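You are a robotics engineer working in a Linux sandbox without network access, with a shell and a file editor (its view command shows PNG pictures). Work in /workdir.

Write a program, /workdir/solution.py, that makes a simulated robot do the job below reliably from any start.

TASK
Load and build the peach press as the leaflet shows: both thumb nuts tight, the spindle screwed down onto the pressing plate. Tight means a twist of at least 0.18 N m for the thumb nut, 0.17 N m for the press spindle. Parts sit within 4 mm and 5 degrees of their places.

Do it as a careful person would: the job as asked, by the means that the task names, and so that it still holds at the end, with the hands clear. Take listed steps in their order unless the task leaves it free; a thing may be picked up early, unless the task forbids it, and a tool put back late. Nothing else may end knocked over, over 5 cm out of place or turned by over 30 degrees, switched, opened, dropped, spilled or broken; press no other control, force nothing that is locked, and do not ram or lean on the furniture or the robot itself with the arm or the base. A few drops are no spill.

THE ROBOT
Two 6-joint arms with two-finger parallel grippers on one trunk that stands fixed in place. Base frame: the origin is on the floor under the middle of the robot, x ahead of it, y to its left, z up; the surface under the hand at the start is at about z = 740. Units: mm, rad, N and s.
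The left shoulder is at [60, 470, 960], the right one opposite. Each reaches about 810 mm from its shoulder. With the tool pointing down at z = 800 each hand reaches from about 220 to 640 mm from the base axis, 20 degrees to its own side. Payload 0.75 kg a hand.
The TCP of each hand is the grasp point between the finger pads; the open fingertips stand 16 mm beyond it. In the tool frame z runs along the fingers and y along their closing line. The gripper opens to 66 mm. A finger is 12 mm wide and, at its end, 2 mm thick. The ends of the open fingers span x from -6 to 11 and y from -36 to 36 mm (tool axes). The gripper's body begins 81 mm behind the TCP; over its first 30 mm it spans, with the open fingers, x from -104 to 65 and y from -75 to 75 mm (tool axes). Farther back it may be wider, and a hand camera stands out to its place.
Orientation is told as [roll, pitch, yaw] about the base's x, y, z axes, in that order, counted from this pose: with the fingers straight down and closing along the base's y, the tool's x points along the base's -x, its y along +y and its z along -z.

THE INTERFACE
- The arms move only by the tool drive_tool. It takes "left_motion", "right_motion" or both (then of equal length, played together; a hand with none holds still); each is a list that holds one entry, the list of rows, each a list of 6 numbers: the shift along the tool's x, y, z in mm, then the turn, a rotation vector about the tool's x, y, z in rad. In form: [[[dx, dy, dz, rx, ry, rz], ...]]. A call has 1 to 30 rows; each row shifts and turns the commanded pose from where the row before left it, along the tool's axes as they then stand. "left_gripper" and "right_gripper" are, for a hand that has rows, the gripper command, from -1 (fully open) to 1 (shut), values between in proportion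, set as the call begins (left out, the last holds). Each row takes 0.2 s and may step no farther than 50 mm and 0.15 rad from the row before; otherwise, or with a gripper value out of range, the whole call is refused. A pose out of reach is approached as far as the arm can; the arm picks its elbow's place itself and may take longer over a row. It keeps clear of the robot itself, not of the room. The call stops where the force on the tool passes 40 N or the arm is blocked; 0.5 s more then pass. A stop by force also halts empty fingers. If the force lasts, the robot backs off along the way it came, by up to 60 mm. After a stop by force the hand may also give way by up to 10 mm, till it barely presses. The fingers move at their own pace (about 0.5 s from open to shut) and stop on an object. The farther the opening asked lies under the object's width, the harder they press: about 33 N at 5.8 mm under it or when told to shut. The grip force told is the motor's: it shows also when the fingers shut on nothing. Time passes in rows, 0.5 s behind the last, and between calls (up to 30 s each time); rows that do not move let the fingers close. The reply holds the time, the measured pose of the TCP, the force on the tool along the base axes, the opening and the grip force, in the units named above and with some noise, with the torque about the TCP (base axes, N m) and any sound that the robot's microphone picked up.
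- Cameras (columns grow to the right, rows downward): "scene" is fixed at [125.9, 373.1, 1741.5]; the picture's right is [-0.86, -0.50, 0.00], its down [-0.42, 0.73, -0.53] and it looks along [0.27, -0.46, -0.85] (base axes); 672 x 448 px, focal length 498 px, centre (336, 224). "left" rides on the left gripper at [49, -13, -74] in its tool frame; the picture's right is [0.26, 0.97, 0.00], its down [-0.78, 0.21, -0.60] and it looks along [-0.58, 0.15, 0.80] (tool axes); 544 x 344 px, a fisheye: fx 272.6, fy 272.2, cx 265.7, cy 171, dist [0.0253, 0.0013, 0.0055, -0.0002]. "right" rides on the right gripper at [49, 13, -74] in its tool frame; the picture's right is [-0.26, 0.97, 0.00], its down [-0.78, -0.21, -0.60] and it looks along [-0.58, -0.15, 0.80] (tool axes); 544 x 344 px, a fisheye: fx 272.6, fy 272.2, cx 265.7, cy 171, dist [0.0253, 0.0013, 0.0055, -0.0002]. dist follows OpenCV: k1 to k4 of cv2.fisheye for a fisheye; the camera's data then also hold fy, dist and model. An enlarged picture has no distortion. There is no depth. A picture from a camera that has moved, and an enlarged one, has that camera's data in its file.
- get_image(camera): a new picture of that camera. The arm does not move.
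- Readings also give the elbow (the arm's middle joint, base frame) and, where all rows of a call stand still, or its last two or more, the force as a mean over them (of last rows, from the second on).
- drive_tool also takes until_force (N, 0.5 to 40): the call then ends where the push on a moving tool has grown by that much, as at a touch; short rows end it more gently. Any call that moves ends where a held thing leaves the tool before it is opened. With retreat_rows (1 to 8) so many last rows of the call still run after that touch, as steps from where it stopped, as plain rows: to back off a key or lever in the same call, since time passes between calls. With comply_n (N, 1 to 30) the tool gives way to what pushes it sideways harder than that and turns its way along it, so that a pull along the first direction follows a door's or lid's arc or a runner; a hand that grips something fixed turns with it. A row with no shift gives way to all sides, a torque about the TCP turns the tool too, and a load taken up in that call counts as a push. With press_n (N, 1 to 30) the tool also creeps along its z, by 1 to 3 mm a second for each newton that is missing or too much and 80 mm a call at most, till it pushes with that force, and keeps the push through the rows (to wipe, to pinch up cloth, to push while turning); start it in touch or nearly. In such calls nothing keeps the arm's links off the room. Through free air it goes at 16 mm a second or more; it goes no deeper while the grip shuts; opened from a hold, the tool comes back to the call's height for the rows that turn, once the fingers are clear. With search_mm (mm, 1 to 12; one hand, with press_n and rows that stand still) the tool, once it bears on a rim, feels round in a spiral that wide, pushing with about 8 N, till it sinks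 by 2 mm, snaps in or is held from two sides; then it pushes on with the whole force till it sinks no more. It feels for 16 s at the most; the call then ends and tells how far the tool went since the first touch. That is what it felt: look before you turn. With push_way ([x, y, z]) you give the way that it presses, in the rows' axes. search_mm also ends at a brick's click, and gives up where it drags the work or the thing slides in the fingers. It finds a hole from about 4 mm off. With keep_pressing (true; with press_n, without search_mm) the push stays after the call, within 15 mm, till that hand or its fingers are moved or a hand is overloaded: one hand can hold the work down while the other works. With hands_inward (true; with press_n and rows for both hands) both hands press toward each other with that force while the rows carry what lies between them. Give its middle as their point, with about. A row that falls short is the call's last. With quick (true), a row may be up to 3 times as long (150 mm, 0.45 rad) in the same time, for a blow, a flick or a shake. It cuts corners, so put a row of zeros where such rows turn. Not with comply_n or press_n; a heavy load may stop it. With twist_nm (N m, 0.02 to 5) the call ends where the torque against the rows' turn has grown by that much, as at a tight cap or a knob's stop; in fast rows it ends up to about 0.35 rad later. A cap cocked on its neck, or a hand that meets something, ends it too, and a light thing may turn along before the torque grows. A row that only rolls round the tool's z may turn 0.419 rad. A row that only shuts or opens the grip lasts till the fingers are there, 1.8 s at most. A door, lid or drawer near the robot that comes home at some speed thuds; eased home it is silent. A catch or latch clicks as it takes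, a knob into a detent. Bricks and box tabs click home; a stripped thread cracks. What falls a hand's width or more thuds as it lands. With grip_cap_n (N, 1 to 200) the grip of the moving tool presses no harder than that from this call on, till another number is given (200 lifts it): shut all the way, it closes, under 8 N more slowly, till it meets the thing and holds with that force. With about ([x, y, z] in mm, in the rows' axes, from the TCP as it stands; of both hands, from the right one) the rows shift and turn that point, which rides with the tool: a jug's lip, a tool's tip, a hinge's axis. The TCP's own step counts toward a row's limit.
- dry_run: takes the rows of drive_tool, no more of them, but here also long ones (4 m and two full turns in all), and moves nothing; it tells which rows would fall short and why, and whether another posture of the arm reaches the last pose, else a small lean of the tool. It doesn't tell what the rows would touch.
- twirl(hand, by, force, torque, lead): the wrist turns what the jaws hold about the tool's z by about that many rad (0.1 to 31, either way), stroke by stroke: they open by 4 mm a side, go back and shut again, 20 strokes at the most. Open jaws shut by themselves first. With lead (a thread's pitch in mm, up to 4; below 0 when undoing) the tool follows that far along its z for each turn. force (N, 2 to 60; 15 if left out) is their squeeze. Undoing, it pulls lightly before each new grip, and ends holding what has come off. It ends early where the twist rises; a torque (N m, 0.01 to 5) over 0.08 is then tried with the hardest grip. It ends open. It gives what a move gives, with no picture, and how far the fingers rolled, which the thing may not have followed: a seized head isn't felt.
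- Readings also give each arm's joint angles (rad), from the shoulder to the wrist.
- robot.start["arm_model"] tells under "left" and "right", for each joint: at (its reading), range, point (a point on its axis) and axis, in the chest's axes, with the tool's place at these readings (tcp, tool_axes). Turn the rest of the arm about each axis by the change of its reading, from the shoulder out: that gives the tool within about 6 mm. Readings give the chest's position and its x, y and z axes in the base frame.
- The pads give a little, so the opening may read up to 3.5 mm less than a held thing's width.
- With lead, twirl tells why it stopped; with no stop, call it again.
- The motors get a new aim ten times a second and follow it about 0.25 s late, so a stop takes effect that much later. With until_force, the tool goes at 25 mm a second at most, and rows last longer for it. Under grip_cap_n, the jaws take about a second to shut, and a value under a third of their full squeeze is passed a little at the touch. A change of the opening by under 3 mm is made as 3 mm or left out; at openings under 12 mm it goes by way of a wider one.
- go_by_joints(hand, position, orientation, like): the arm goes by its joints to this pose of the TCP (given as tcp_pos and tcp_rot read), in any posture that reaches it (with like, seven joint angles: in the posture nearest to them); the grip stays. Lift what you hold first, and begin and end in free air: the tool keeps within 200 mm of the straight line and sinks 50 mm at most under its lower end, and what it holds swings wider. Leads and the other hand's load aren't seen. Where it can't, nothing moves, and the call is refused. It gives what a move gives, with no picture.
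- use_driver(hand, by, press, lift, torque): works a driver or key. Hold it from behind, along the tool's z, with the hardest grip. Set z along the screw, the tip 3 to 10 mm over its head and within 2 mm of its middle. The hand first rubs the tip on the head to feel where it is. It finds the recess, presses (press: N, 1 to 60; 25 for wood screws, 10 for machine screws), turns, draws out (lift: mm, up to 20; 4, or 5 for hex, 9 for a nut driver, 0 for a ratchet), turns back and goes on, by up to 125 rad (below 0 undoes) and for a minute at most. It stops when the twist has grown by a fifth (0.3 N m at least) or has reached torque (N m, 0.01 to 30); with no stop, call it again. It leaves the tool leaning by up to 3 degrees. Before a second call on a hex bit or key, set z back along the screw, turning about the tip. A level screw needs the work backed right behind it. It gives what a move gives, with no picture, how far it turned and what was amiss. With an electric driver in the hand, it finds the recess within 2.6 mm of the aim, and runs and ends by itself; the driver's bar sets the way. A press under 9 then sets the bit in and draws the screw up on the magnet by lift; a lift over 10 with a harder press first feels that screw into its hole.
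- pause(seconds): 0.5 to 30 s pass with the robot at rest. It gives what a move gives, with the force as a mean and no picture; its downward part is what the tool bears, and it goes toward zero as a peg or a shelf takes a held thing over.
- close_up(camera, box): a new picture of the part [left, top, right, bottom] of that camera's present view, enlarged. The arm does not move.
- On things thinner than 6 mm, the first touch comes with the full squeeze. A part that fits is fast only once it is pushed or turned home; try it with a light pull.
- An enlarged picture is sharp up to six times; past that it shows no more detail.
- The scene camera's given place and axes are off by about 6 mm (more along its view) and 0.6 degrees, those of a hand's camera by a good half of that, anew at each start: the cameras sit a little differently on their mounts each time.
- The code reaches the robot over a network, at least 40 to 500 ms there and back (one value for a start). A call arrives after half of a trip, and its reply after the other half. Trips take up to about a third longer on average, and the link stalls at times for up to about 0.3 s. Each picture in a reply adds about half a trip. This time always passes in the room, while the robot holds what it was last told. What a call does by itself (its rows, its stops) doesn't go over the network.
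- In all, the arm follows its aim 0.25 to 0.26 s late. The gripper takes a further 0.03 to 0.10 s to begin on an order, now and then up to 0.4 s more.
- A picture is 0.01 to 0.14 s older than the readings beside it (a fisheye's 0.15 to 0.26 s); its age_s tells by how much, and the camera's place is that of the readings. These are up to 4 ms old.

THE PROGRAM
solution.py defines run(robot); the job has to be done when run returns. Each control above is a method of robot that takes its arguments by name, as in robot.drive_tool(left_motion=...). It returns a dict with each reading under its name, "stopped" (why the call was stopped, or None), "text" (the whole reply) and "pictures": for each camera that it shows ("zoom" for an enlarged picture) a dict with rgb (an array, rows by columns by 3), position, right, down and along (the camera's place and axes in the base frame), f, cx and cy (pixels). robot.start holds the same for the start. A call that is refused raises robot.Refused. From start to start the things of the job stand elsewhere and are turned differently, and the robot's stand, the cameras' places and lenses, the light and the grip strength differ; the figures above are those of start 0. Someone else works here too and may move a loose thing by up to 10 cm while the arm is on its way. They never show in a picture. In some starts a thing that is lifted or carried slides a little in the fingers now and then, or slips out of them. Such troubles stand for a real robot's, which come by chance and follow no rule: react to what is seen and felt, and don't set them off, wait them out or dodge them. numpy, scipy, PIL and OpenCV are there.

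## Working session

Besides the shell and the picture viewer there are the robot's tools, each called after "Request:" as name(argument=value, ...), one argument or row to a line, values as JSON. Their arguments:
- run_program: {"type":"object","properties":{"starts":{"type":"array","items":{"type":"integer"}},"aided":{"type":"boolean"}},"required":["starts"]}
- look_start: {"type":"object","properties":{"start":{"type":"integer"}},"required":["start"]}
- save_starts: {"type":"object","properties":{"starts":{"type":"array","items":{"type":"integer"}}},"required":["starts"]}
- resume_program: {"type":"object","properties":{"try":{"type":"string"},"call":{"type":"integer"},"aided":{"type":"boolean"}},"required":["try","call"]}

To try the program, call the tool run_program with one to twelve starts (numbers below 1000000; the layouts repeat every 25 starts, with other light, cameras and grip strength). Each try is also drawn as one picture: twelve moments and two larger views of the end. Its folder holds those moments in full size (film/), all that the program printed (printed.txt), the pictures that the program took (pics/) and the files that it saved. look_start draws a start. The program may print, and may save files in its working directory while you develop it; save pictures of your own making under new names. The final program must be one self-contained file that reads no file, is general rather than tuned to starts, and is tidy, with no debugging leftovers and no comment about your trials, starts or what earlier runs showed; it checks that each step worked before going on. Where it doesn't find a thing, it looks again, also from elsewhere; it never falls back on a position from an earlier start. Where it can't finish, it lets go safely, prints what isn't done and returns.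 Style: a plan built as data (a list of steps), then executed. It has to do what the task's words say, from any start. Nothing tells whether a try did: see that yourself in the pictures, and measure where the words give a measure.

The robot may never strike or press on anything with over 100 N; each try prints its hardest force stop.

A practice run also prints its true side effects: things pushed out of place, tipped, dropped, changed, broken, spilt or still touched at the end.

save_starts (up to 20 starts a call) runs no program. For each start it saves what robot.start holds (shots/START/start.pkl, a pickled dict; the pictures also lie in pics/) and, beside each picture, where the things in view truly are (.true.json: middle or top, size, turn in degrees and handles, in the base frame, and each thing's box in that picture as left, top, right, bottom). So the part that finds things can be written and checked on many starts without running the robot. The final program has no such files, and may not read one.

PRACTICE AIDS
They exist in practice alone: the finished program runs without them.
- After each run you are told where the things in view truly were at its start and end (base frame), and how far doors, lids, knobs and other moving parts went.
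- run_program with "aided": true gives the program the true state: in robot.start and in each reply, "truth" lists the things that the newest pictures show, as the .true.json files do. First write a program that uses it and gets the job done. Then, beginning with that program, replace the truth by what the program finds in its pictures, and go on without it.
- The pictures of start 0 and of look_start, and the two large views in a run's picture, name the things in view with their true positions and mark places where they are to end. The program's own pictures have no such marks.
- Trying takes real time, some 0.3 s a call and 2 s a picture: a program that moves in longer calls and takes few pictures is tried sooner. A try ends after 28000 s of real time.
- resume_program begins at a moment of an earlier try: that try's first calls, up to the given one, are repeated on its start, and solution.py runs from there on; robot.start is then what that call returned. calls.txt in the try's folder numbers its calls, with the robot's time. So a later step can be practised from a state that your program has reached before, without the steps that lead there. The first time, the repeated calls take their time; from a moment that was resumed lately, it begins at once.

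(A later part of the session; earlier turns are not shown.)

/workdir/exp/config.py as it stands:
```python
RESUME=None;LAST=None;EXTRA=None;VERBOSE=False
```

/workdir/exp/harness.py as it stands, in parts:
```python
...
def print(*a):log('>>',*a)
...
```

```bash
cd /workdir && sed -n 1,390p src/h_builder.py
```

```text
# ---------------------------------------------------------------- handling the parts

HOVER = 22.0
GRAZE = 1.5
SPARE = 0.09    # of each joint's range, for a thing that lies in the fingers otherwise than planned


@dataclass
class Thread:
    pitch: float
    grasp: float    # the height of the grasp point over the foot of the turned thing
    home: float     # the height of that foot over the table when it has run down
    twist: float    # the torque that counts as tight


@dataclass
class Seat:
    """Where a part belongs on the press base."""
    thing: Thing
    z: float
    x: float = 0.0
    guides: tuple = ()      # the seated parts with which it has to be lined up on its way down
    entry: float = 0.0      # how far above the seat the part can first touch something
    loose: bool = False     # its guides have play, and are drawn to the middle with it
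    leeway: float = 2.2     # how far aside it may seem to be; more where its place centres it
    surround: float = 75.0  # how far around it the press has to be looked at, to be seen past the held part
    peg: Shape = None       # what the part goes onto, if that has to be measured by itself
    thread: Thread = None
    match: float = 0.5      # how clearly it has to be seen in the fingers


class Hands:
    """Picks things up and puts them down."""

    def __init__(self, arms, room, scout):
        self.arms, self.room, self.scout = arms, room, scout
        self.taken_from = None

    def costs(self, thing, pose, grips, opening, rise, **limits):
        """The cost of working at a thing in a pose, by arm, turn of the thing and grip."""
        tools = pose @ likenesses(thing.shape)[:, None] @ grips.tools
        return np.array([work_costs(self.room, arm, [thing], tools, opening, rise, **limits) for arm in self.arms])

    def pick_costs(self, thing, grips=None):
        grips = grips or GRIPS[thing.shape]
        return self.costs(thing, thing.pose, grips, grips.opening, 25, graze=GRAZE) + grips.costs

    def put_costs(self, thing, goal, entry):
        grips = GRIPS[thing.shape]
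        return self.costs(thing, shift(z=grips.drop) @ goal, grips, grips.release, entry + HOVER, spare=SPARE).min(1)

    def recheck(self, arm, thing):
        """Looks at a thing from where the arm is and corrects its pose; tells whether it is still there."""
        view, shape = arm.look(extent(thing, 16)), thing.shape
        seen = refit(view, shape, thing.pose, doubt(shape, 3, max(shape.wobble, 0.04 * thing.fallen)),
                     doubt(shape, 9, max(shape.wobble, 0.1)), self.room.others(thing))
        if seen.near_merit > 0.5:
            thing.pose, thing.seen_from = seen.pose, view.eye
            self.room.bed(thing)
        return seen.near_merit > 0.5

    def free_spots(self, thing, keep_clear):
        """Poses in which a thing could lie on the table well clear of all else, the nearest first."""
        shape = thing.shape
        rest = min(shape.rests, key=lambda pose: pose[2, 3])
        headings = np.arange(0, shape.symmetry or 2 * np.pi * (lean(rest) > 0.1) + 0.1, 30 * DEG)
        x, y, yaw = grid(np.arange(self.room.front + 30, 680, 35), np.arange(self.room.right + 80, 560, 35), headings)
        poses = shift(x, y, TABLE) @ turn('z', yaw) @ rest
        points = carry(poses, shape.creases[::len(shape.creases) // 30, 0])
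        gaps = np.minimum(points[..., 0] - self.room.front, points[..., 1] - self.room.right - 40).min(1)
        for other in self.room.others(thing) + list(keep_clear):
            near = length(poses[:, :3, 3] - other.middle) < other.shape.radius + 2 * shape.radius + 40
            gaps[near] = np.minimum(gaps[near], other.distance(points[near]).min(1))
        poses = poses[gaps > 28]
        return poses[np.argsort(length(poses[:, :3, 3] - thing.middle))]

    def best_spot(self, thing, first_costs, later_costs, keep_clear):
        """The free spot to which a thing can be taken, and from which it can be taken on, at the least cost."""
        grips, spots = GRIPS[thing.shape], self.free_spots(thing, keep_clear)
        spots, later = spots[::len(spots) // 250 + 1], later_costs + grips.costs

        def total(put, take):
            return (first_costs + put).min((-1, -2)) + (later + take).min((-1, -2))

        rough = np.full((len(spots), *first_costs.shape), np.inf)
        for side, arm in enumerate(self.arms):
            ways = np.isfinite(first_costs[side]) | (later[side] < later.min() + 1.5)
            if ways.any():
                turns = likenesses(thing.shape)[::1 if thing.shape.symmetry else 2, None]
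                tools = spots[:, None, None] @ turns @ grips.tools[ways]
                rough[:, side, ways] = reach_costs(arm, tools, 25).min(1)
        detours = length(spots[:, :3, 3] - thing.middle) / 250
        choices = []
        for index in np.argsort(total(rough, rough) + detours)[:10 if np.isfinite(first_costs).any() else 0]:
            put = self.put_costs(thing, shift(z=grips.overhang) @ spots[index], 0)
            take = self.costs(thing, spots[index], grips, grips.opening, 25).min(1)
            choices.append((total(put, take) + detours[index], spots[index], put))
        return min(choices, key=lambda choice: choice[0], default=(np.inf, None, None))

    def set_aside(self, thing, later_costs=None, keep_clear=()):
        """Moves a thing to a free spot on the table; tells whether it got there."""
        grips = GRIPS[thing.shape]
        if later_costs is None:
            later_costs = np.zeros((len(self.arms), len(grips.tools)))
        cost, spot, put_costs = self.best_spot(thing, self.pick_costs(thing).min(1), later_costs, keep_clear)
        if np.isfinite(cost):
            arm = self.pick(thing, put_costs)
        else:
            choices = [grips] + [odd for shape, odd in ODD_GRIPS if shape is thing.shape and thing.fallen]
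            usable = [choice for choice in choices if np.isfinite(self.pick_costs(thing, choice)).any()]
            if not usable:
                return self.uncover(thing, keep_clear)
            arm = self.pick(thing, np.zeros((len(self.arms), 1)), usable[-1])
            if arm:
                self.measure_load(arm)
                first_costs = np.array([grips.costs + (np.inf if other is arm else 0) for other in self.arms])
                _, spot, put_costs = self.best_spot(thing, first_costs, later_costs, keep_clear)
                arm = self.hand_over(arm, put_costs)
        if arm:
            self.put_down(arm, spot)
        return bool(arm)

    def meeting(self, giver, taker, later_costs):
        """The giver's posture and the taker's grip for passing the held thing in the air between the arms."""
        thing, grips = giver.held, GRIPS[giver.held.shape]
        x, y, z, *angles = grid([380, 460], [-100, 0, 100], [950, 1030], np.arange(0, 360, 30) * DEG,
                                np.array([45, 65, 85]) * DEG, np.arange(0, 360, 45) * DEG)
        tools = shift(x, y, z) @ pointing(*angles)
        costs = reach_costs(giver, tools, 0) + (z - 950) / 200
        tools, costs = tools[costs < 2], costs[costs < 2]
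        costs += 20 * (self.room.clearance(giver, giver.solve(tools)) < 25)
        best = (np.inf, None, None)
        for grip, later in zip(grips.tools, later_costs + grips.costs):
            for turned in likenesses(thing.shape) if later < best[0] else ():
                totals = later + costs + strain(taker.solve(tools @ giver.in_hand @ turned @ grip))
                tool = tools[totals.argmin()]
                if totals.min() < best[0]:
                    taking = tool @ giver.in_hand @ turned @ grip
                    with self.room.minding(giver, giver.solve(tool)):
                        gap = min(self.room.clearance(taker, work_postures(taker, taking, 0), opening, [thing]).min()
                                  for opening in (grips.width, grips.opening))
                    total = totals.min() + reach_costs(taker, taking, 0) + (15 / gap if gap > 2 else np.inf)
                    best = min(best, (total, giver.solve(tool), turned @ grip), key=lambda way: way[0])
        if best[1] is None:
            raise Trouble(f'the {thing.name} cannot be passed to the other hand')
        return best[1:]

    def hand_over(self, giver, later_costs):
        """Passes the held thing to the other hand, which takes it by a grip that suits what comes later."""
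        thing, side = giver.held, 1 - self.arms.index(giver)
        taker = self.arms[side]
        posture, grip = self.meeting(giver, taker, later_costs[side])
        self.room.travel(giver, posture)
        self.measure_load(giver)
        with self.room.minding(giver, giver.joints):
            self.room.travel(taker, taker.solve(thing.pose @ grip @ shift(z=-STAND_OFF)))
            taker.grip(OPEN)
            seen = fit(taker.look(extent(thing, 16)), thing.shape, thing.pose, [2.5] * 3 + [0.03] * 3,
                       self.room.things[-1:])
            thing.pose = aligned(seen.pose, thing.pose, thing.shape) if seen.near_merit > 0.45 else thing.pose
            if not self.grasp(taker, thing, GRIPS[thing.shape], thing.pose @ grip):
                self.room.park(taker)
                raise Trouble(f'the {taker.side} hand got no hold of the {thing.name}')
        self.let_go(giver, giver.grips.release)
        with self.room.minding(taker, taker.joints):
            self.room.park(giver)
        self.measure_load(taker)
        return taker

    def put_down(self, arm, spot):
        thing, grips = arm.held, arm.grips
        goal = self.hover(arm, shift(z=grips.overhang) @ spot, 0)
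        self.measure_load(arm)
        self.lower(arm, aligned(goal, thing.pose, thing.shape), 0, exact=False)
        self.let_go(arm, grips.release)
        thing.pose = shift(z=-grips.drop - grips.overhang) @ thing.pose
        if not self.recheck(arm, thing):
            thing.fallen = True
            self.scout.search(thing)

    def free(self, arm):
        """Lays what an arm holds on the nearest spot that will do or back where it lay, and opens the hand."""
        if arm.held:
            thing, lifted = arm.held, shift(z=arm.grips.overhang)
            thing.pose = arm.tool() @ arm.in_hand
            spots = [*self.free_spots(thing, ())[:200:2], self.taken_from]
            costs = [self.hold_costs(arm, lifted @ spot, 0).min() + 10 * (spot is self.taken_from) for spot in spots]
            self.put_down(arm, spots[np.argmin(costs)])
        arm.grip(OPEN)

    def uncover(self, thing, keep_clear):
        """Sets aside the neighbour that keeps the fingers from a thing."""
        neighbours = [other for other in self.room.others(thing) if other.shape in GRIPS]
        for other in sorted(neighbours, key=lambda other: other.distance(thing.middle))[:3]:
            pose, other.pose = other.pose, None
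            freed = np.isfinite(self.pick_costs(thing)).any()
            other.pose = pose
            if freed and np.isfinite(self.pick_costs(other)).any() and not np.isfinite(self.pick_costs(thing)).any():
                elbow_room = Thing('', Shape([Round((70, 0), (70, 30))]), on_table(thing.pose))
                self.set_aside(other, keep_clear=[*keep_clear, elbow_room])
                return False
        return self.rake(thing)

    def rakes(self, thing):
        """The ways to drag a thing by one of its holes toward a shoulder, as (cost, arm, tool pose, pull)."""
        points = carry(thing.pose, thing.shape.creases[::4, 0])
        for arm, hole, aside, far in product(self.arms, HOLES.get(thing.shape, ()), (0, 0.4, -0.4), (75, 45)):
            hole = carry(thing.pose, hole[None])[0]
            azimuth = heading(hole - arm.shoulder) + aside
            pulls = shift(*carry(turn('z', azimuth), spots(np.linspace(0, -far, 4), [0], 0)).T)
            tools = shift(*hole) @ pointing(azimuth, np.arange(20, 50, 7) * DEG) @ shift(-8, 0, -16)
            costs = work_costs(self.room, arm, [thing], pulls[:, None] @ tools, 0, 0).max(0)
            gaps = np.array([other.distance(carry(pulls, points)).min(1) for other in self.room.others(thing)])
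            pushed = (gaps[:, 1:].min(1) < np.minimum(gaps[:, 0] - 2, 3)).sum()
            yield costs.min() + abs(aside) + 100 / far + 8 * pushed, arm, tools[costs.argmin()], pulls[-1]

    def rake(self, thing):
        """Drags a thing that can't be gripped where it lies, with the shut fingertips in one of its holes."""
        cost, arm, tool, pull = min(self.rakes(thing), key=lambda way: way[0], default=[np.inf] * 4)
        if not np.isfinite(cost):
            raise Trouble(f'the {thing.name} is out of reach')
        self.room.make_way(arm)
        self.room.travel(arm, arm.solve(tool @ shift(z=-STAND_OFF)))
        expected = thing.pose
        if self.recheck(arm, thing):
            tool = shift(*thing.middle - carry(expected, thing.shape.middle[None])[0]) @ tool
            arm.grip(0)
            arm.straight(shift(z=10) @ tool, 8)
            arm.settle(shift(z=4) @ tool, across=1.2, upright=2, tries=6)
            sag = arm.sag.copy()
            for goal in (shift(z=-12) @ tool, shift(z=-12) @ pull @ tool, shift(z=30) @ pull @ tool):
                arm.straight(goal, 7)
                arm.sag = sag.copy()
            arm.grip(OPEN)
            thing.pose = pull @ thing.pose
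        self.scout.search(thing, lost=False)
        return False

    def pick(self, thing, later_costs, grips=None):
        """Takes hold of a thing with the arm and grip that suit what comes later; gives the arm, or None."""
        grips = grips or GRIPS[thing.shape]
        costs = self.pick_costs(thing, grips) + later_costs[:, None]
        side, turned, way = np.unravel_index(costs.argmin(), costs.shape)
        arm, grip = self.arms[side], likenesses(thing.shape)[turned] @ grips.tools[way]
        self.room.make_way(arm)
        self.room.travel(arm, arm.solve(thing.pose @ grip @ shift(z=-STAND_OFF)))
        arm.grip(OPEN)
        expected = thing.pose
        if not self.recheck(arm, thing):
            self.scout.search(thing)
            return None
        tool = aligned(thing.pose, expected, thing.shape) @ grip
        change = step_of(invert(expected @ grip) @ tool)
        if (length(change[:3]) > 10 or length(change[3:]) > 0.12
                or not np.isfinite(work_costs(self.room, arm, [thing], tool[None], grips.opening, 25, GRAZE)[0])):
            return None
        if not self.grasp(arm, thing, grips, tool):
            return None
        self.taken_from = thing.pose
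        arm.straight(shift(z=25) @ arm.tool(), 8)
        return arm

    def grasp(self, arm, thing, grips, tool):
        """Moves in from where the hand stands off and shuts the fingers; tells whether they hold the thing."""
        arm.grip(grips.opening)
        arm.straight(tool @ shift(z=-22), 10)
        arm.settle(tool @ shift(z=-20), across=0.8, upright=2.5, tries=5)
        arm.settle(tool @ shift(z=-9), across=1.0, upright=2.0, tries=4)
        arm.settle(tool, across=0.7, upright=0.7, tries=8)
        if length(arm.tool()[:3, 3] - tool[:3, 3]) < 2.5:
            arm.grip(0, grips.squeeze)
            if -5 < arm.opening - grips.width < 4:
                arm.held, arm.in_hand, arm.grips = thing, invert(arm.tool()) @ thing.pose, grips
                return True
        print(f'{thing.name}: no hold, trying again')
        self.let_go(arm, grips.opening)
        return False

    def let_go(self, arm, opening):
        if arm.held:
            arm.drop()
        arm.grip(opening)
        arm.straight(arm.tool() @ shift(z=-STAND_OFF), 8)
        arm.grip(OPEN)

    def hold_costs(self, arm, goal, entry):
        """The cost of putting what the arm holds at a goal, for each of its turns."""
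        grips = arm.grips
        tools = shift(z=grips.drop) @ goal @ likenesses(arm.held.shape) @ invert(arm.in_hand)
        return work_costs(self.room, arm, [arm.held], tools, grips.release, entry + HOVER, graze=6, spare=-0.02)

    def hover(self, arm, goal, entry):
        """Brings what the arm holds over a goal, turned as suits the arm."""
        costs = self.hold_costs(arm, goal, entry)
        if not np.isfinite(costs.min()):
            raise Trouble(f'the {arm.held.name} cannot be put down there as it is held')
        goal = goal @ likenesses(arm.held.shape)[costs.argmin()]
        self.room.travel(arm, arm.solve(shift(z=entry + HOVER) @ goal @ invert(arm.in_hand)))
        return goal

    def measure_load(self, arm):
        """Finds how the held thing lies in the fingers; gives how well that matches the picture."""
        thing = arm.held
        thing.pose = arm.tool() @ arm.in_hand
        view = arm.look(extent(thing, 10))
        if arm.opening < arm.grips.width - 8:
            raise Slipped(f'the {arm.drop(fallen=True).name} is gone from the fingers')
        seen = fit_held(view, thing.shape, view.tool @ arm.in_hand, [self.scout.base])
        if seen.edges > 0.48:
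            arm.in_hand = invert(view.tool) @ seen.pose
        thing.pose = view.tool @ arm.in_hand
        return seen.edges

    def has_slid(self, arm):
        """Whether the held thing lies otherwise in the fingers than it last did."""
        before, points = arm.in_hand, arm.held.shape.creases[::5, 0]
        self.measure_load(arm)
        return length(carry(aligned(arm.in_hand, before, arm.held.shape), points) - carry(before, points)).max() > 3

    def lower(self, arm, goal, entry, exact=True):
        """Lowers the held thing to where it can be let go; gives by how much it stays above that."""
        drop, slack = arm.grips.drop, 1 if exact else 4
        spin = 0.35 * DEG if arm.held.shape.symmetry and exact else 5 * DEG
        first = max(entry + 2.5, drop + 4)
        arm.straight(shift(z=first + 5) @ goal @ invert(arm.in_hand), 8)
        arm.settle(shift(z=first) @ goal, arm.in_hand, across=0.55 * slack, spin=spin, tries=12)
        for height in np.linspace(first, drop, int((first - drop) / 6) + 2)[1:]:
            for _ in range(2):
                upright = 0.8 if height == drop else 2
                arm.settle(shift(z=height) @ goal, arm.in_hand, 0.9 * slack, upright, 2 * spin, tries=3)
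                reached = (arm.tool() @ arm.in_hand - goal)[2, 3]
                if reached < height + (1.5 if height == drop else 3):
                    break
            else:
                break
        return reached - drop


class Press:
    """The press as it grows: each seated part becomes a piece of the base's shape."""

    def __init__(self, base, room):
        self.base, self.room, self.seated = base, room, {}

    def mouth(self, seat):
        """The seat, lined up with its guides."""
        middle = np.mean([self.seated[thing][:2, 3] for thing in seat.guides] or [[seat.x, 0]], 0)
        return self.base.pose @ shift(*middle, seat.z)

    def place(self, seat):
        return self.base.pose @ shift(seat.x, 0, seat.z) if seat.loose else self.mouth(seat)

    def draw_in(self, seat):
        """Takes note that the guides of a seat have come along to the middle."""
        for thing in seat.guides:
            self.seated[thing][:2, 3] /= max(length(self.seated[thing][:2, 3]), 1)
        self.reshape()

    def measure(self, view, others):
        """Corrects the press's pose from a view; tells whether the view shows it."""
        places = []
        for spread in ([2, 2, 1.2, 0.006, 0.006, 0.015], [9, 9, 2, 0.01, 0.01, 0.08]):
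            seen = fit(view, self.base.shape, on_table(self.base.pose), spread, others)
            confirmed = any(length(seen.pose[:3, 3] - place) < 2 for place in places)
            places.append(seen.pose[:3, 3])
            if seen.edges > (0.33 if confirmed else 0.45):
                self.base.pose = seen.pose
                return True
        return False

    def add(self, thing):
        self.seated[thing] = invert(self.base.pose) @ thing.pose
        self.room.things.remove(thing)
        self.reshape()

    def remove(self, thing):
        thing.pose = self.base.pose @ self.seated.pop(thing)
        self.room.things.append(thing)
        self.reshape()

    def reshape(self):
        self.base.shape = Shape(BASE.solids + [Placed(thing.shape, pose) for thing, pose in self.seated.items()],
                                paints=BASE.paints, symmetry=BASE.symmetry)


# ---------------------------------------------------------------- bringing the base within reach

PULL_HEIGHT = 50.0
TRAILS = np.array([170.0, 250.0, 400.0])    # a pulled base swings round behind its post like a trailer this long
```

```bash
cd /workdir && ls runs/056_start64 | head -30 | tr '\n' ' '; ls runs/056_start64/ov* | wc -l; awk '$1>=626 && $1<=650' runs/056_start64/trace.txt | cut -c1-150; sed -n 30,85p exp/harness.py | cut -c1-230; ls runs/056_start64/ov06*
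```

```text
calls.txt film film.png fits.pkl log.txt ov0093.jpg ov0117.jpg ov0139.jpg ov0142.jpg ov0150.jpg ov0155.jpg ov0161.jpg ov0179.jpg ov0182.jpg ov0195.jpg ov0203.jpg ov0210.jpg ov0228.jpg ov0231.jpg ov0240.jpg ov0246.jpg ov0253.jpg ov0270.jpg ov0272.jpg ov0288.jpg ov0293.jpg ov0300.jpg ov0317.jpg ov0319.jpg ov0337.jpg 78
626 996 r follow<travel<hover 18 [372.3, -66.7, 923.5] [0.87, 0.58, 1.18, 0.12, 1.38, 1.58] F [-9, -9, -3] o 29.8 
631 1002 r follow<straight<lower 4 [371.7, -66.8, 910.3] [0.87, 0.59, 1.2, 0.11, 1.35, 1.61] F [2, 1, 2] o 29.8 
632 1002 r settle<lower<set_in 1 [371.0, -66.7, 908.1] [0.87, 0.59, 1.21, 0.11, 1.34, 1.61] F [2, 2, 0] o 29.8 
633 1003 r settle<lower<set_in 1 [371.8, -67.2, 907.8] [0.87, 0.59, 1.21, 0.11, 1.34, 1.61] F [-4, -4, -3] o 29.8 
634 1004 r settle<lower<set_in 1 [371.9, -66.8, 908.2] [0.87, 0.59, 1.21, 0.11, 1.34, 1.61] F [-6, -9, -4] o 29.8 
635 1005 r settle<lower<set_in 1 [371.8, -66.4, 908.5] [0.87, 0.59, 1.21, 0.11, 1.34, 1.61] F [-4, -3, -3] o 29.8 
636 1006 r settle<lower<set_in 1 [373.6, -64.8, 907.5] [0.87, 0.59, 1.21, 0.11, 1.32, 1.61] F [4, 4, 1] o 29.8 
637 1007 r settle<lower<set_in 1 [372.2, -65.1, 903.0] [0.87, 0.59, 1.23, 0.11, 1.31, 1.61] F [7, 8, 3] o 29.8 
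638 1008 r settle<lower<set_in 1 [372.1, -65.2, 902.7] [0.87, 0.59, 1.23, 0.11, 1.31, 1.61] F [-1, 2, -2] o 29.8 
639 1009 r settle<lower<set_in 1 [372.4, -65.2, 900.9] [0.87, 0.59, 1.23, 0.11, 1.3, 1.61] F [4, 6, 3] o 29.8 
640 1010 r settle<lower<set_in 1 [372.2, -65.3, 899.6] [0.87, 0.59, 1.24, 0.11, 1.29, 1.61] F [4, 7, 3] o 29.8 
641 1011 r settle<lower<set_in 1 [372.1, -65.3, 899.1] [0.87, 0.59, 1.24, 0.11, 1.29, 1.61] F [4, 7, 3] o 29.8 
642 1012 r settle<lower<set_in 1 [372.2, -65.2, 895.4] [0.87, 0.59, 1.25, 0.11, 1.27, 1.62] F [9, 12, 9] o 29.8 
643 1013 r settle<lower<set_in 1 [372.2, -65.3, 895.3] [0.87, 0.59, 1.26, 0.11, 1.26, 1.61] F [8, 12, 11] o 29.8 
644 1014 r settle<lower<set_in 4 [372.3, -65.4, 895.4] [0.87, 0.59, 1.26, 0.12, 1.26, 1.61] F [2, 5, 3] o 29.8 
645 1016 r settle<lower<set_in 4 [371.9, -65.6, 895.5] [0.87, 0.59, 1.26, 0.12, 1.27, 1.61] F [-3, 0, 2] o 29.8 
646 1017 r settle<lower<set_in 1 [371.9, -65.5, 895.4] [0.87, 0.59, 1.26, 0.12, 1.27, 1.61] F [1, 4, 4] o 29.8 
647 1018 r settle<lower<set_in 1 [372.2, -65.7, 895.1] [0.87, 0.58, 1.27, 0.12, 1.25, 1.61] F [5, 8, 14] o 29.8 
648 1020 r follow<straight<set_in 8 [371.8, -66.8, 923.4] [0.87, 0.58, 1.17, 0.11, 1.39, 1.61] F [3, 2, 1] o 0.0 STOP
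649 1021 l grip<free<careful 1 [367.5, 473.8, 1091.1] [-0.01, -0.17, 1.66, -0.0, 1.65, -0.01] F [2, 0, 2] o 65.7 
650 1023 r grip<free<careful 1 [371.2, -66.6, 923.6] [0.87, 0.58, 1.18, 0.11, 1.39, 1.61] F [3, 4, 2] o 66.0 
def shape_name(sh): return next((k for k,v in globals().items() if k.isupper() and isinstance(v,Shape) and v.solids is sh.solids),'PRESS')
_fit=fit
def fit(view,shape,guess,spread,others=(),pivot=None):
    r=_fit(view,shape,guess,spread,others,pivot);who=sys._getframe(1).f_code.co_name
    who=sys._getframe(2).f_code.co_name if who in('refit','fit_held') else who
    if who in('find','<listcomp>','calibrate'):return r
    n=shape_name(shape);d=step_of(invert(guess)@r.pose);m=carry(r.pose,shape.middle[None])[0]
    tr=min(SPY.truth,key=lambda t:length(np.array(t['centre'])-m),default=None)
    log(f'  {who} {n} e{r.edges:.2f} p{r.paint:.2f} s{r.share:.2f} moved',d[:3],d[3:]/DEG,('truth '+str(m-tr['centre'])) if tr and length(m-tr['centre'])<30 else '')
    if not hasattr(view,'im'):view.im=view.rgb.copy();view.n=SPY.n
    k=Sketch(view,shape,r.pose,others)
    for u,w in k.pixels(r.pose,k.edges[:,0]):
        if abs(u)<2000 and abs(w)<2000:cv2.circle(view.im,(int(u*16),int(w*16)),14,(0,255,255) if n in('PRESS','BASE') else (255,0,255),-1,cv2.LINE_AA,4)
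    cv2.imwrite(f'ov{view.n:04d}.jpg',view.im[...,::-1])
    FITS.append(dict(n=SPY.n,who=who,name=n,guess=guess,spread=spread,pose=r.pose,cam=view.pose,tool=view.tool,side=view.arm.side,opening=view.opening,f=view.focal,c=view.centre,mount=view.arm.mount,colour=view.arm.table_colour,pn
    return r
_settle=Arm.settle
def settle(self,goal,riding=np.eye(4),*a,**k):
    n=SPY.n;ok=_settle(self,goal,riding,*a,**k);now=self.tool()@riding
    if VERBOSE:log('    settle',ok,SPY.n-n,now[:3,3]-goal[:3,3],step_of(now@invert(goal))[3:]/DEG,'F',self.force)
    return ok
Arm.settle=settle
_survey=Scout.survey;VIEWS=[]
def survey(self,st):
    v=_survey(self,st);VIEWS.extend(dict(side=x.arm.side,joints=x.joints,f=x.focal,c=x.centre,png=cv2.imencode('.png',x.rgb)[1]) for x in v);return v
Scout.survey=survey
_grip=Arm.grip
def grip(self,opening,*a,**k):
    _grip(self,opening,*a,**k)
    if opening==0:log('  grip',self.side,self.opening,SPY.last[self.side+'_grasp_force'],'tilt',round((np.pi-lean(self.tool()))/DEG),'q',np.round(self.joints,2).tolist())
Arm.grip=grip
_look=Arm.look
def look(self,*a):
    n=SPY.n;v=_look(self,*a)
    if JOB.press.seated:watch('look')
    return v
Arm.look=look
_straight=Arm.straight
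def straight(self,goal,*a,**k):
    ok=_straight(self,goal,*a,**k)
    if sys._getframe(1).f_code.co_name=='pull':log('    pull',ok,self.tool()[:3,3],goal[:3,3],'F',self.force,self.opening)
    return ok
Arm.straight=straight
WATCH=globals().get('WATCH',False);KNOWN={}
def watch(tag,pic=False):
    if pic:
        t=SPY.get_image(camera='scene').get('truth');t=(t['things'] if isinstance(t,dict) else t) or []
    else:t=SPY.truth
    out=[]
    for x in t:
        if x['name'] in('leaflet','thumb nut','press spindle') or length(np.array(x['centre'][:2])-JOB.base.pose[:2,3])>12:continue
        k=x['name'].split()[-2 if 'plate' in x['name'] else -1]+(str(int(x['centre'][2]>783)) if 'ring' in x['name'] else '');v=(*map(int,x['centre']),int(x['yaw']),x['tilt'])
        if KNOWN.get(k)!=v:out.append(f'{k}{v}'.replace(' ',''))
        KNOWN[k]=v
    if out:log('  ~',tag,*out)
_stroke=Screwing.stroke
runs/056_start64/ov0606.jpg
runs/056_start64/ov0612.jpg
runs/056_start64/ov0628.jpg
runs/056_start64/ov0630.jpg
runs/056_start64/ov0658.jpg
runs/056_start64/ov0664.jpg
runs/056_start64/ov0669.jpg
runs/056_start64/ov0687.jpg
runs/056_start64/ov0691.jpg
runs/056_start64/ov0695.jpg
```

```bash
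cd /workdir && sed -n 140,254p src/f_finding.py; sed -n 10,28p src/b_parts.py; grep -n "^BAR" -A5 src/b_parts.py
```

```text
        self.room.front = first_wooden(shift(100 + across[:, None], 1000 * along - 500, TABLE)[..., :3, 3])[0]
        self.room.right = first_wooden(shift(300 + 500 * along, across[:, None] - 830, TABLE)[..., :3, 3])[1]

    def calibration_postures(self, arm, count):
        """Postures, as unlike each other as can be, from which the camera sees the base."""
        azimuth, tilt, spin, far = grid(np.arange(-180, 180, 20) * DEG, np.arange(0, 66, 13) * DEG,
                                        np.arange(-180, 180, 45) * DEG, [230, 300, 380, 460, 560])
        tools = pointing(azimuth, tilt, spin)
        target = self.base.pose[:3, 3] + [0, 0, 40]
        tools[:, :3, 3] = target - (far[:, None] * (tools[:, :3, :3] @ [-0.16, 0, 0.99])
                                    + tools[:, :3, :3] @ arm.mount[:3, 3])
        joints = arm.solve(tools)
        good = (joint_margin(joints) > 0.05) & (joints[:, 4] > 0.4) & (tools[:, 2, 3] > 1030)
        good[good] = self.room.clearance(arm, joints[good]) > 22
        joints, far = joints[good], far[good]
        chosen = [far.argmin()]
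        while len(chosen) < count:
            apart = length((joints[:, None] - joints[chosen]) * [1, 2, 1.5, 0.7, 1, 0.5]).min(1)
            chosen.append((apart / far ** 1.5).argmax())
        return sorted(joints[chosen], key=lambda posture: posture[5])

    def calibrate(self, arm):
        """Looks at the base from many sides to learn where the arm and its camera truly are."""
        good = 0
        for count in (8, 12):
            for joints in self.calibration_postures(arm, count):
                if not self.room.travel(arm, joints, must=False):
                    continue
                far = length(arm.tool()[:3, 3] - self.base.middle) + 80
                view = arm.look(extent(self.base, 15 + far * (0.04 if good > 1 else 0.12)))
                seen = fit(view, self.base.shape, self.base.pose, [0.05 * far] * 3 + [0.05] * 3)
                if seen.merit > 0.5:
                    self.sightings.append((arm, view.joints, invert(view.pose) @ seen.pose))
                    self.solve_errors()
                    good += 1
            if good >= 6:
                arm.mount_doubt = 1.2
                return self.room.park(arm)
        raise Trouble(f'the {arm.side} camera did not see the press base clearly')

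    def solve_errors(self):
        start = shift(*self.base.pose[:2, 3], TABLE) @ turn('z', heading(self.base.pose[:3, 0]))

        def misses(values):
            self.base.pose = start @ shift(*values[:2]) @ turn('z', values[2] / 100)
            parts = [values[3:]]
            for arm, errors in zip(self.arms, values[3:].reshape(2, -1)):
                arm.correct(errors)
                own = [sighting[1:] for sighting in self.sightings if sighting[0] is arm]
                if own:
                    joints, seen = map(np.array, zip(*own))
                    miss = step_of(invert(self.base.pose) @ arm.tool(joints) @ arm.mount @ seen)
                    parts.append((miss / SIGHTING_NOISE).ravel())
            return np.concatenate(parts)

        first = np.concatenate([np.zeros(3)] + [arm.errors for arm in self.arms])
        misses(least_squares(misses, first, loss='soft_l1', f_scale=2, max_nfev=40).x)

    def nearest_first(self, point):
        return sorted(self.arms, key=lambda arm: length(arm.shoulder - point))

    def look_down_on(self, arm, point, tilt, radius=150, far=260):
        """A picture of all that lies around a point, or None if the arm can't take it."""
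        toward = heading(point - arm.shoulder)
        tools = pointing(toward + np.array([0, 0.5, -0.5])[:, None], tilt + np.arange(0, 50, 8) * DEG).reshape(-1, 4, 4)
        tools[:, :3, 3] = point - far * tools[:, :3, 2]
        joints = arm.solve(tools)
        good = (joint_margin(joints) > 0.05) & (self.room.clearance(arm, joints) > 25)
        self.room.make_way(arm)
        if good.any() and self.room.travel(arm, joints[good.argmax()], must=False):
            return arm.look(point + around(radius, 0))
        return None

    def examine(self, thing):
        """Tells from a close picture which way up a fallen thing lies; False if it is not there after all."""
        shape, others, middle = thing.looks, self.room.others(thing), thing.middle
        view = self.look_down_on(self.nearest_first(middle)[0], middle, 0, shape.radius + 25, 130 + shape.radius)
        if view is None:
            return True
        ground = max(carry(thing.pose, shape.creases[:, 0])[:, 2].min() - 3, TABLE)
        places = patch(shape, middle[:2] - 30, middle[:2] + 30, ground)
        guesses = [pose for rest in thing.bare_rests for _, pose in likely_poses(view, shape, [rest], places)[:2]]
        fits = [fit(view, shape, guess, [3, 3, 4, 0.12, 0.12, 0.12], others) for guess in guesses + [thing.pose]]
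        best = max(fits, key=lambda seen: seen.near_merit + shape.detail * np.cos(lean(seen.pose)))
        if best.near_merit > 0.45:
            thing.pose, thing.seen_from = best.pose, view.eye
        return best.near_merit > 0.45

    def finds(self, thing):
        """Tells for each of ever wider ways to look for a thing whether it was found so."""
        point = np.r_[thing.middle[:2], TABLE]
        arm, near, leaning = self.nearest_first(point)[0], (point[:2] - 230, point[:2] + 230), [4, 4, 6, 0.2, 0.2, 0.1]
        views = []
        for tilt, radius, far in ((0, 150, 260), (20 * DEG, 260, 360)):
            views += filter(None, [self.look_down_on(arm, point, tilt, radius, far)])
            yield self.find(thing, views[-1:], near)
        for raised in (True, False) if thing.shape in GRIPS else ():
            yield self.find(thing, views, near, leaning, raised)
        for stations in SURVEYS:
            yield self.find(thing, self.survey(stations)) and self.confirm(thing)

    def search(self, thing, lost=True):
        """Looks for a thing that is not where it was: around that place first, then all over the table."""
        if lost:
            print(f'{thing.name}: looking for it again')
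        last_pose = thing.pose
        self.room.floor += 70
        try:
            if not any(found and (not thing.fallen or self.examine(thing)) for found in self.finds(thing)):
                thing.pose = last_pose
                raise Trouble(f'the {thing.name} is nowhere to be seen')
        finally:
            self.room.floor -= 70
        if thing.shape.symmetry == np.pi and not thing.fallen:
            thing.pose = aligned(thing.pose, last_pose, thing.shape)
POST_X, BASE_TOP, RECESS_FLOOR, POST_TOP, STUD_TOP = 78.0, 17.0, 12.0, 115.0, 143.0
POSTS = (-POST_X, POST_X)
PEDESTAL, DISH_FLOOR = 20.0, 4.0

BASE = Shape([Block((-100, -65, 0), (100, 65, BASE_TOP),
                    [Bore((48.7, RECESS_FLOOR), (48.7, 16), (50, BASE_TOP), blind=True)])]
             + [Round((8, BASE_TOP), (8, POST_TOP), x=x) for x in POSTS]
             + [Round((4, POST_TOP), (4, STUD_TOP - 1), (3, STUD_TOP), x=x) for x in POSTS],
             paints={'green': spots((-94, -60, -20, 20, 60, 94), (-59, -30, 30, 59), BASE_TOP)}, symmetry=np.pi)
STUD = Shape([Round((4, -7.5), (4, 3.5), (3, 4.5))])     # as it stands out of the bar, from where a nut first rests
PAN = Shape([Round((46.5, 0), (56, 27), bores=[Bore((46.4, 4.3), (54.8, 27), blind=True)]),
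             Round((4, 4.3), (4, 10), (2.5, 12))],
            paints={'grey': np.vstack([around(38, 5), around(18, 5, 5)])})
DRAIN = Shape([Round((28, 0), (28, 7.6), bores=[Bore((4.6, 6.4), (5.8, 7.6))])],
              paints={'slate': np.vstack([around(26, 7.6), around(9, 7.6, 4)])},
              rests=[shift(z=PEDESTAL), shift()])
RING = Shape([Round((24.5, 0), (26.1, 8), (24.5, 16), bores=[Bore((9, 16))])], [circle(11.5, 16)],
             paints={'peach': np.vstack([around(21, 16), around(15, 16, 5)])},
             rests=[shift(z=DISH_FLOOR), shift()], falls=(90,))
36:BAR = Shape([Block((-94, -15, 0), (94, 15, 16), [Bore((5.4, 16), x=x) for x in POSTS] + [Bore((7.4, 16))])],
37-            [circle(12.4, 16)], paints={'green': spots((-89, -62, -42, -22, 22, 42, 62, 89), (-9, 9), 16)},
38-            symmetry=np.pi, wobble=0.18, falls=(90, -90, 180))
39-NUT = Shape([Round((9, 0), (9, 5.4)), Round((15, 5.4), (15, 16.5), (14.5, 17), bores=[Bore((4.4, 16.3), (4.9, 17))])],
40-            paints={'brass': around(10, 17, 8)}, falls=(42, 90, 180), detail=-0.05)
41-SPINDLE = Shape([Round((3, 0), (4.4, 1.5), (4.4, 16)), Round((6, 16), (6, 61)), Knob(23.7, 1.1, 61, 78, 1.0)],
```

```bash
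cd /workdir && cat tools/mont.py | head -12; python tools/mont.py tmp/m.png 2 1 runs/056_start64/ov06{28,30,58,64,87,95}.jpg; python -c "
from PIL import Image;print(Image.open('/workdir/tmp/m.png').size)"
```

```text
import sys
from PIL import Image, ImageDraw
def mont(files,out,cols=2,scale=1.0,label=True):
    ims=[Image.open(f).convert('RGB') if isinstance(f,str) else Image.fromarray(f) for f in files]
    ims=[i.resize((int(i.width*scale),int(i.height*scale)),Image.LANCZOS) for i in ims]
    w=max(i.width for i in ims);h=max(i.height for i in ims)
    rows=(len(ims)+cols-1)//cols
    M=Image.new('RGB',(w*cols,h*rows))
    d=ImageDraw.Draw(M)
    for k,i in enumerate(ims):
        M.paste(i,((k%cols)*w,(k//cols)*h))
        if label and isinstance(files[k],str): d.text(((k%cols)*w+3,(k//cols)*h+3),'/'.join(files[k].split('/')[-3:]).replace('/pics',''),fill=(255,255,0))
(1088, 1632)
```

View /workdir/tmp/m.png

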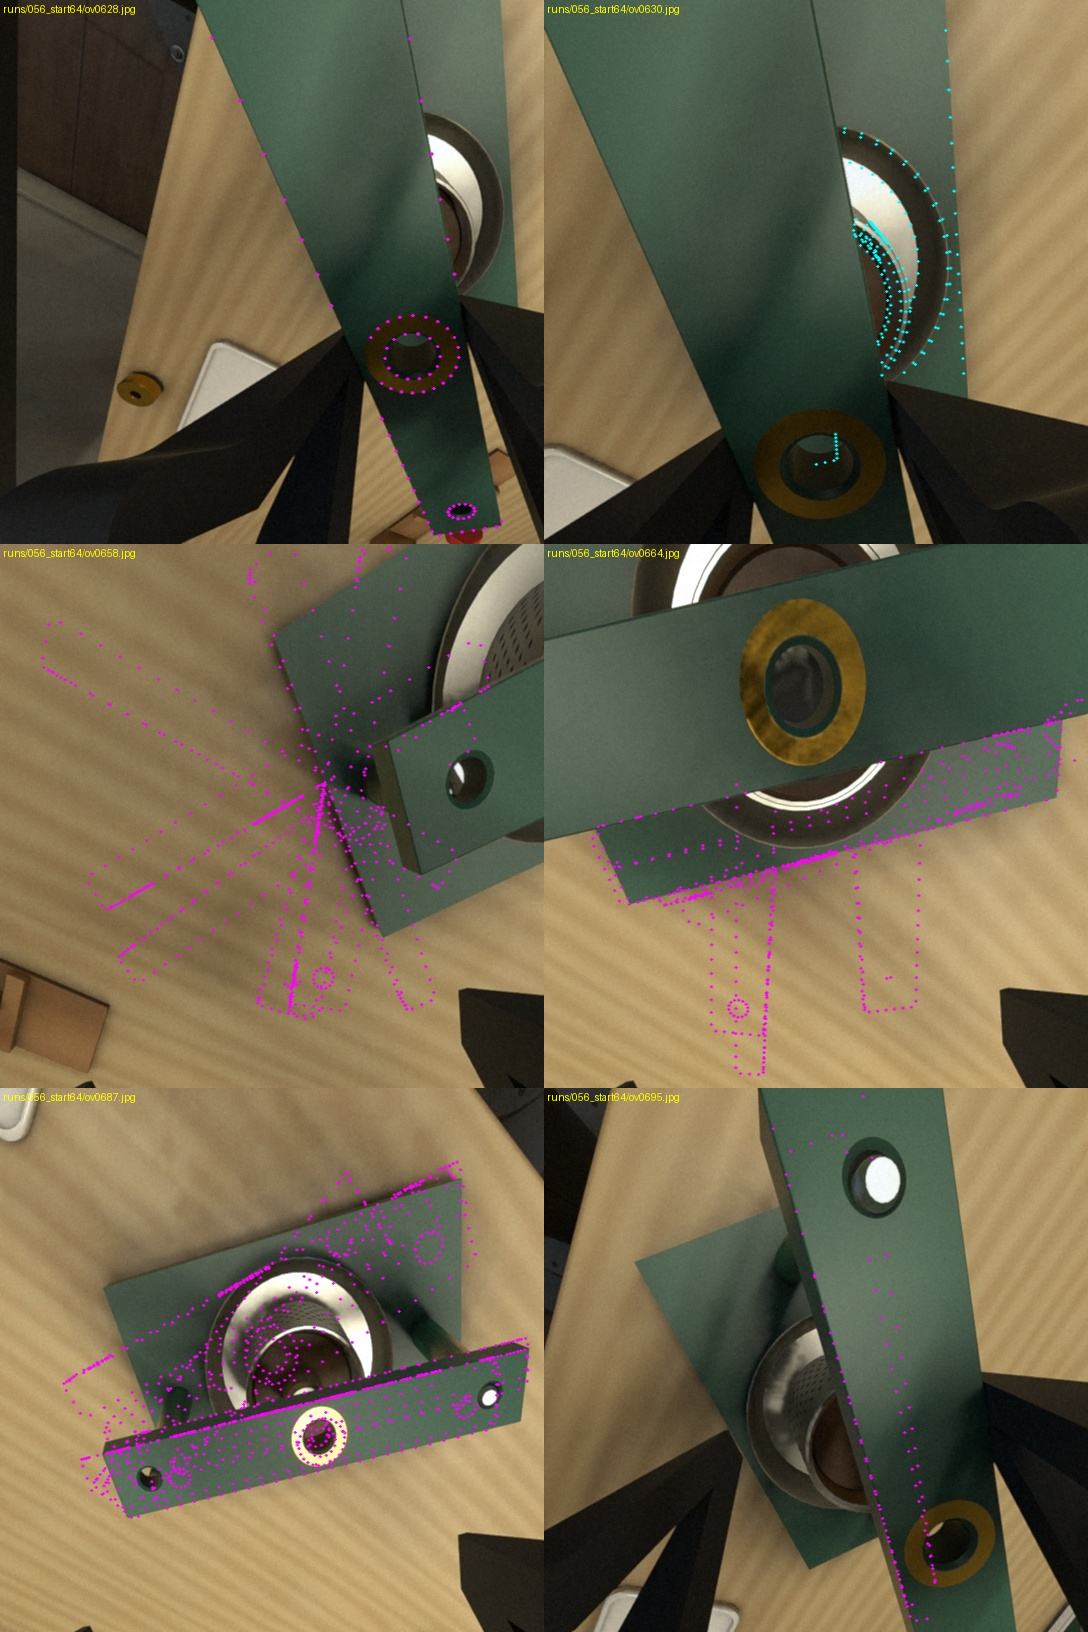

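```bash
cd /workdir && for d in runs/051_* runs/054_* runs/056_*; do echo -n "$(basename $d | sed 's/_start/ /'): "; sed -n '/== 9 cross/,/== 10/p' $d/log.txt | grep "grip \|measure PRESS\|>>\|is_seated" | head -7 | sed -E 's/^\[[0-9 s]*\] +//; s/grip (l|r)[a-z]+ [0-9.]+ [0-9.]+ tilt ([0-9]+).*/\1\2/; s/measure PRESS e([0-9.]+) p[0-9.]+ s([0-9.]+) moved \[ *([-0-9.]+) +([-0-9.]+) +[-0-9. ]+\] \[ *[-0-9.]+ +[-0-9.]+ +([-0-9.]+) *\].*/(e\1 s\2 \3,\4 y\5)/; s/is_seated BAR e([0-9.]+).*/SEAT\1/; s/>> cross bar: //; s/the cross bar //' | cut -c1-40| tr '\n' ' '; echo; done
```

```text
051 1: r1 (e0.58 s0.21 -0.2,0.5 y-1.7) (e0.61 s0.20 -0.1,-0. y-0.) (e0.62 s0.43 0.4,-0.4 y-0.1) SEAT0.87 
051 11: r16 (e0.86 s0.21 0.3,1.3 y-0.3) (e0.78 s0.41 -0.7,-0.1 y0.2) SEAT0.89 
051 12: r16 (e0.68 s0.18 0.1,0.9 y0.4) (e0.75 s0.42 -0.,-0.3 y0.2) SEAT0.85 
051 15: r15 (e0.79 s0.23 -0.1,1.3 y-0.2) (e0.77 s0.44 0.2,0. y-0.1) SEAT0.89 
051 17: r24 (e0.56 s0.24 -1.4,1.8 y0.1) (e0.58 s0.40 0.4,1.1 y-0.3) SEAT0.86 
051 18: r0 (e0.80 s0.23 -0.7,-0.3 y-0.3) (e0.75 s0.41 0.2,0.1 y0.) SEAT0.16 SEAT0.24 looking for it again r15 
051 19: r41 r17 l15 (e0.80 s0.24 -0.8,0.9 y0.8) (e0.73 s0.38 0.2,-0.5 y0.2) SEAT0.87 
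051 8: looking for it again r0 (e0.80 s0.21 -0.3,-0.3 y-0.) (e0.70 s0.44 -0.,-0. y-0.) SEAT0.92 
054 25: r2 (e0.76 s0.22 -0.1,0.2 y-0.4) (e0.73 s0.44 -0.4,0.2 y0.2) SEAT0.89 
054 28: r21 (e0.77 s0.41 -0.1,0.3 y0.2) (e0.76 s0.37 1.3,0. y0.3) (e0.67 s0.40 -0.,-0.4 y0.1) SEAT0.88 
054 29: r10 (e0.74 s0.21 -0.5,-0.4 y-0.1) (e0.77 s0.38 0.3,0.3 y0.) SEAT0.88 
054 30: r0 (e0.75 s0.23 -0.9,-0. y0.4) (e0.65 s0.47 -0.8,-0.4 y-0.2) SEAT0.88 
054 31: r2 (e0.68 s0.22 -0.,0.4 y0.2) (e0.63 s0.43 -0.4,-0.5 y0.) SEAT0.90 
054 32: no hold, trying again r33 (e0.77 s0.36 0.1,-0.1 y-0.8) (e0.82 s0.24 -0.2,-0.5 y0.1) (e0.74 s0.39 -0.4,-0.1 y0.2) SEAT0.84 
054 43: r0 (e0.65 s0.21 -0.7,0.1 y-0.9) (e0.70 s0.44 1.,-0.3 y0.) SEAT0.90 
054 52: r31 (e0.73 s0.16 0.2,-0.4 y-0.) (e0.72 s0.44 -0.2,0.5 y-0.1) SEAT0.92 
056 51: r1 (e0.72 s0.19 0.2,0.1 y-0.2) (e0.76 s0.20 -0.4,-0.1 y-0.1) it does not go down, trying again slipped out of the fingers looking for it again r1 
056 58: 
056 59: r0 (e0.77 s0.21 0.5,0.1 y-0.4) (e0.71 s0.47 -1.,-0.2 y0.1) SEAT0.83 
056 60: l41 l29 >> The left arm was stopped on its way. >> The left arm was stopped on its way. >> The left arm was stopped on its way. the left arm has no clear way >> The left arm was stopped on its way. 
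056 63: r10 (e0.78 s0.39 1.,0. y-0.4) (e0.81 s0.24 -0.4,0.2 y0.) (e0.76 s0.46 -1.1,-0.5 y0.) SEAT0.88 
056 64: r1 (e0.65 s0.22 -0.9,1.2 y-1.7) it does not go down, trying again slipped out of the fingers looking for it again l20 looking for it again 
056 66: r19 (e0.80 s0.18 -0.3,-0.3 y-0.) (e0.69 s0.41 0.4,0.3 y-0.2) SEAT0.90 
056 69: r48 r34 r42 slipped out of the fingers looking for it again r43 (e0.69 s0.07 1.,0.6 y-0.1) 
```

```bash
cd /workdir && sed -n 1,119p src/g_grips.py
```

```text
# ---------------------------------------------------------------- grips

STAND_OFF = 48.0
LINE_OF_SIGHT = unit(np.array([-49.0, 0, 74]))    # from the camera to the pads, in the tool's axes


def pinch(point, lowest, tilt, flip, roll=0.0):
    """A tool pose with the pads at a point, closing along y, and the fingertips down to z = lowest."""
    beyond = (point[2] - lowest - 5.5 * abs(np.sin(tilt))) / (np.cos(tilt) * np.cos(roll))
    return (shift(*point) @ turn('x', roll) @ pointing(0, tilt, flip)
            @ shift(-2 * min(abs(tilt) / 0.2, 1), 0, min(beyond, 16) - 16))


@dataclass
class Grips:
    """The ways to hold a shape, as (tool pose in the shape's frame, cost), and how to work the fingers."""
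    ways: list
    width: float
    opening: float
    release: float
    squeeze: float = 200.0
    drop: float = 0.8       # from how high the thing is let go
    overhang: float = 0.0   # how much higher on the bare table, for the fingertips to stay off it
    sight: tuple = (0, 60)  # from how many degrees off its axis the hand's camera measures it well

    @cached_property
    def tools(self):
        return np.array([tool for tool, _ in self.ways])

    @cached_property
    def costs(self):
        return np.array([cost for _, cost in self.ways])

    @cached_property
    def sight_costs(self):
        angle = np.arccos(-self.tools[:, 2, :3] @ LINE_OF_SIGHT) / DEG
        beyond = np.maximum(np.maximum(self.sight[0] - angle, angle - self.sight[1]), 0)
        return np.where(beyond < 22, (beyond / 12) ** 2, np.inf)


def pinches(point, lowest, tilts=(0, 12, 24, 34, 44), roll=0.0, cost=0.0):
    return [(pinch(point, lowest, tilt * DEG, flip, roll * DEG), cost + (tilt / 45) ** 2)
            for tilt in tilts for flip in (0, np.pi)]


def odd_pinches(point, depth, tilts, roll=0.0):
    """Grips from the side or the foot of a thing, with the fingertips `depth` mm beyond a point."""
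    return [(shift(*point) @ turn('x', roll * DEG) @ pointing(0, tilt * DEG, flip) @ shift(-2, 0, depth - 16),
             abs(180 - tilt) / 30) for tilt in tilts for flip in (0, np.pi)]


EITHER_WAY = (0, 16, -16, 32, -32)
GRIPS = {
    PAN: Grips(pinches((0, 51.3, 19), 11, (*EITHER_WAY, 42, -42), roll=-20), width=2, opening=26, release=15),
    DRAIN: Grips(pinches((0, 0, 4), -2) + pinches((0, 0, 5), 1.2, (0, 12, 24), cost=3), 56, OPEN, 64, drop=3),
    RING: Grips(pinches((0, 0, 9), 2.5), width=52, opening=64, release=OPEN, squeeze=3.5),
    DIVIDER: Grips(pinches((0, 0, 2.5), -3.5) + pinches((0, 0, 3), 1, (0, 12), cost=3), 56, OPEN, OPEN, overhang=4),
    SLEEVE: Grips(pinches((0, 31, 60), 51, EITHER_WAY) + pinches((0, 31, 60), 51, (46, -46), cost=3), 3, 20, 13),
    PRESSER: Grips(pinches((0, 0, 28), 20), width=22, opening=40, release=32),
    BAR: Grips([way for x in (0, 25, -25, 50, -50) for roll in (0, 14, -14)
                for way in pinches((x, 0, 9), 6 if roll else 3, (0, 15, 30, 42), roll, (x / 25) ** 2 + abs(roll) / 7)],
               width=30, opening=44, release=42),
    NUT: Grips(pinches((0, 0, 11), 3), width=30, opening=46, release=40, sight=(0, 48)),
    SPINDLE: Grips([(shift(z=69) @ pointing(0, tilt * DEG, flip) @ shift(-2 * (tilt > 0), 0, -back),
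                     (tilt + 12 * back) / 100)
                    for back in (4, 10) for tilt in (0, 30, 45, 60, 75, 90, 105, 120) for flip in (0, np.pi)],
                   width=48, opening=60, release=58, sight=(20, 60)),
}
# A thing that has fallen over is taken up by one of these, for the other hand to take it from there.
ODD_GRIPS = [
    (RING, Grips(odd_pinches((0, 0, 8), 7, [110, 130, 150]), 52, 64, 62, squeeze=3.5)),
    (SLEEVE, Grips(odd_pinches((0, 31, 7), 5, [120, 132, 228, 240]), 3, 20, 13)),
    (PRESSER, Grips(odd_pinches((0, 0, 3.4), 6, [110, 130, 150, 170]), 56, OPEN, OPEN)),
    (BAR, Grips([way for x in (25, -25) for way in odd_pinches((x, 0, 8), 4, [140, 160, 180])], 30, 44, 42)),
    (BAR, Grips([way for x in (30, -30) for way in odd_pinches((x, 0, 8), 6, [140, 160, 180], 90)], 16, 32, 28)),
    (NUT, Grips(odd_pinches((0, 0, 11.2), 7, [118, 132]) + odd_pinches((0, 0, 11), 3.3, [145, 163, 180]), 30, 46, 40)),
    (SPINDLE, Grips(odd_pinches((0, 0, 68), 4, [135, 150]), 48, 60, 58)),
]
HOLES = {BAR: spots((0, *POSTS), [0], 16), NUT: spots([0], [0], 17)}


def likenesses(shape):
    """The turns after which a shape looks the same."""
    return turn('z', np.arange(0, 2 * np.pi - 1e-6, shape.symmetry or 15 * DEG))


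def strain(joints, spare=0.0):
    """The cost of a posture: near a joint's end, the stretched elbow or the straight wrist the arm is less exact."""
    margin = joint_margin(joints)
    cost = (3 * np.maximum(0.25 - margin, 0) + 2 * np.maximum(0.85 - joints[..., 2], 0)
            + 3 * np.maximum(0.65 - joints[..., 4], 0) + 0.08 * np.abs(joints[..., 3]) + 0.04 * np.abs(joints[..., 5]))
    return np.where(margin > spare, cost, np.inf)


def work_postures(arm, tools, rise):
    """The postures met at a thing: gripping it, drawing the fingers away, and holding it `rise` mm higher."""
    return arm.solve(np.stack([tools @ shift(z=-back) for back in (0, 8, 22, STAND_OFF)] + [shift(z=rise) @ tools], -3))


def reach_costs(arm, tools, rise, spare=0.0):
    joints = work_postures(arm, tools, rise)
    smooth = np.abs(joints - joints[..., :1, :]).max((-1, -2)) < 0.7
    return np.where(smooth, strain(joints, spare).max(-1), np.inf)


def work_costs(room, arm, left_out, tools, opening, rise, graze=0.0, spare=0.0):
    """The cost of working at each of the tool poses.

    It is infinite where the arm lacks more than `graze` mm of room, or a joint has less than `spare` rad left.
    """
    costs = reach_costs(arm, tools, rise, spare)
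    possible = np.isfinite(costs)
    if possible.any():
        gaps = room.gaps(arm, work_postures(arm, tools[possible], rise), opening, left_out)
        tips, body = gaps[..., :TIP_SPHERES].min(-1), gaps[..., TIP_SPHERES:].min((-1, -2))
        lacking = np.maximum(np.maximum(-tips[:, 0], 1 - tips[:, 1:].min(1)), 0) + 2 * np.maximum(2 - body, 0)
        costs[possible] += (3 / (1 + tips[:, 1:].min(1).clip(0)) + 6 / (6 + tips[:, 3].clip(0)) + 8 / (4 + body.clip(0))
                            + np.where(lacking > graze, np.inf, 4 * (lacking > 0) + 3 * lacking))
```

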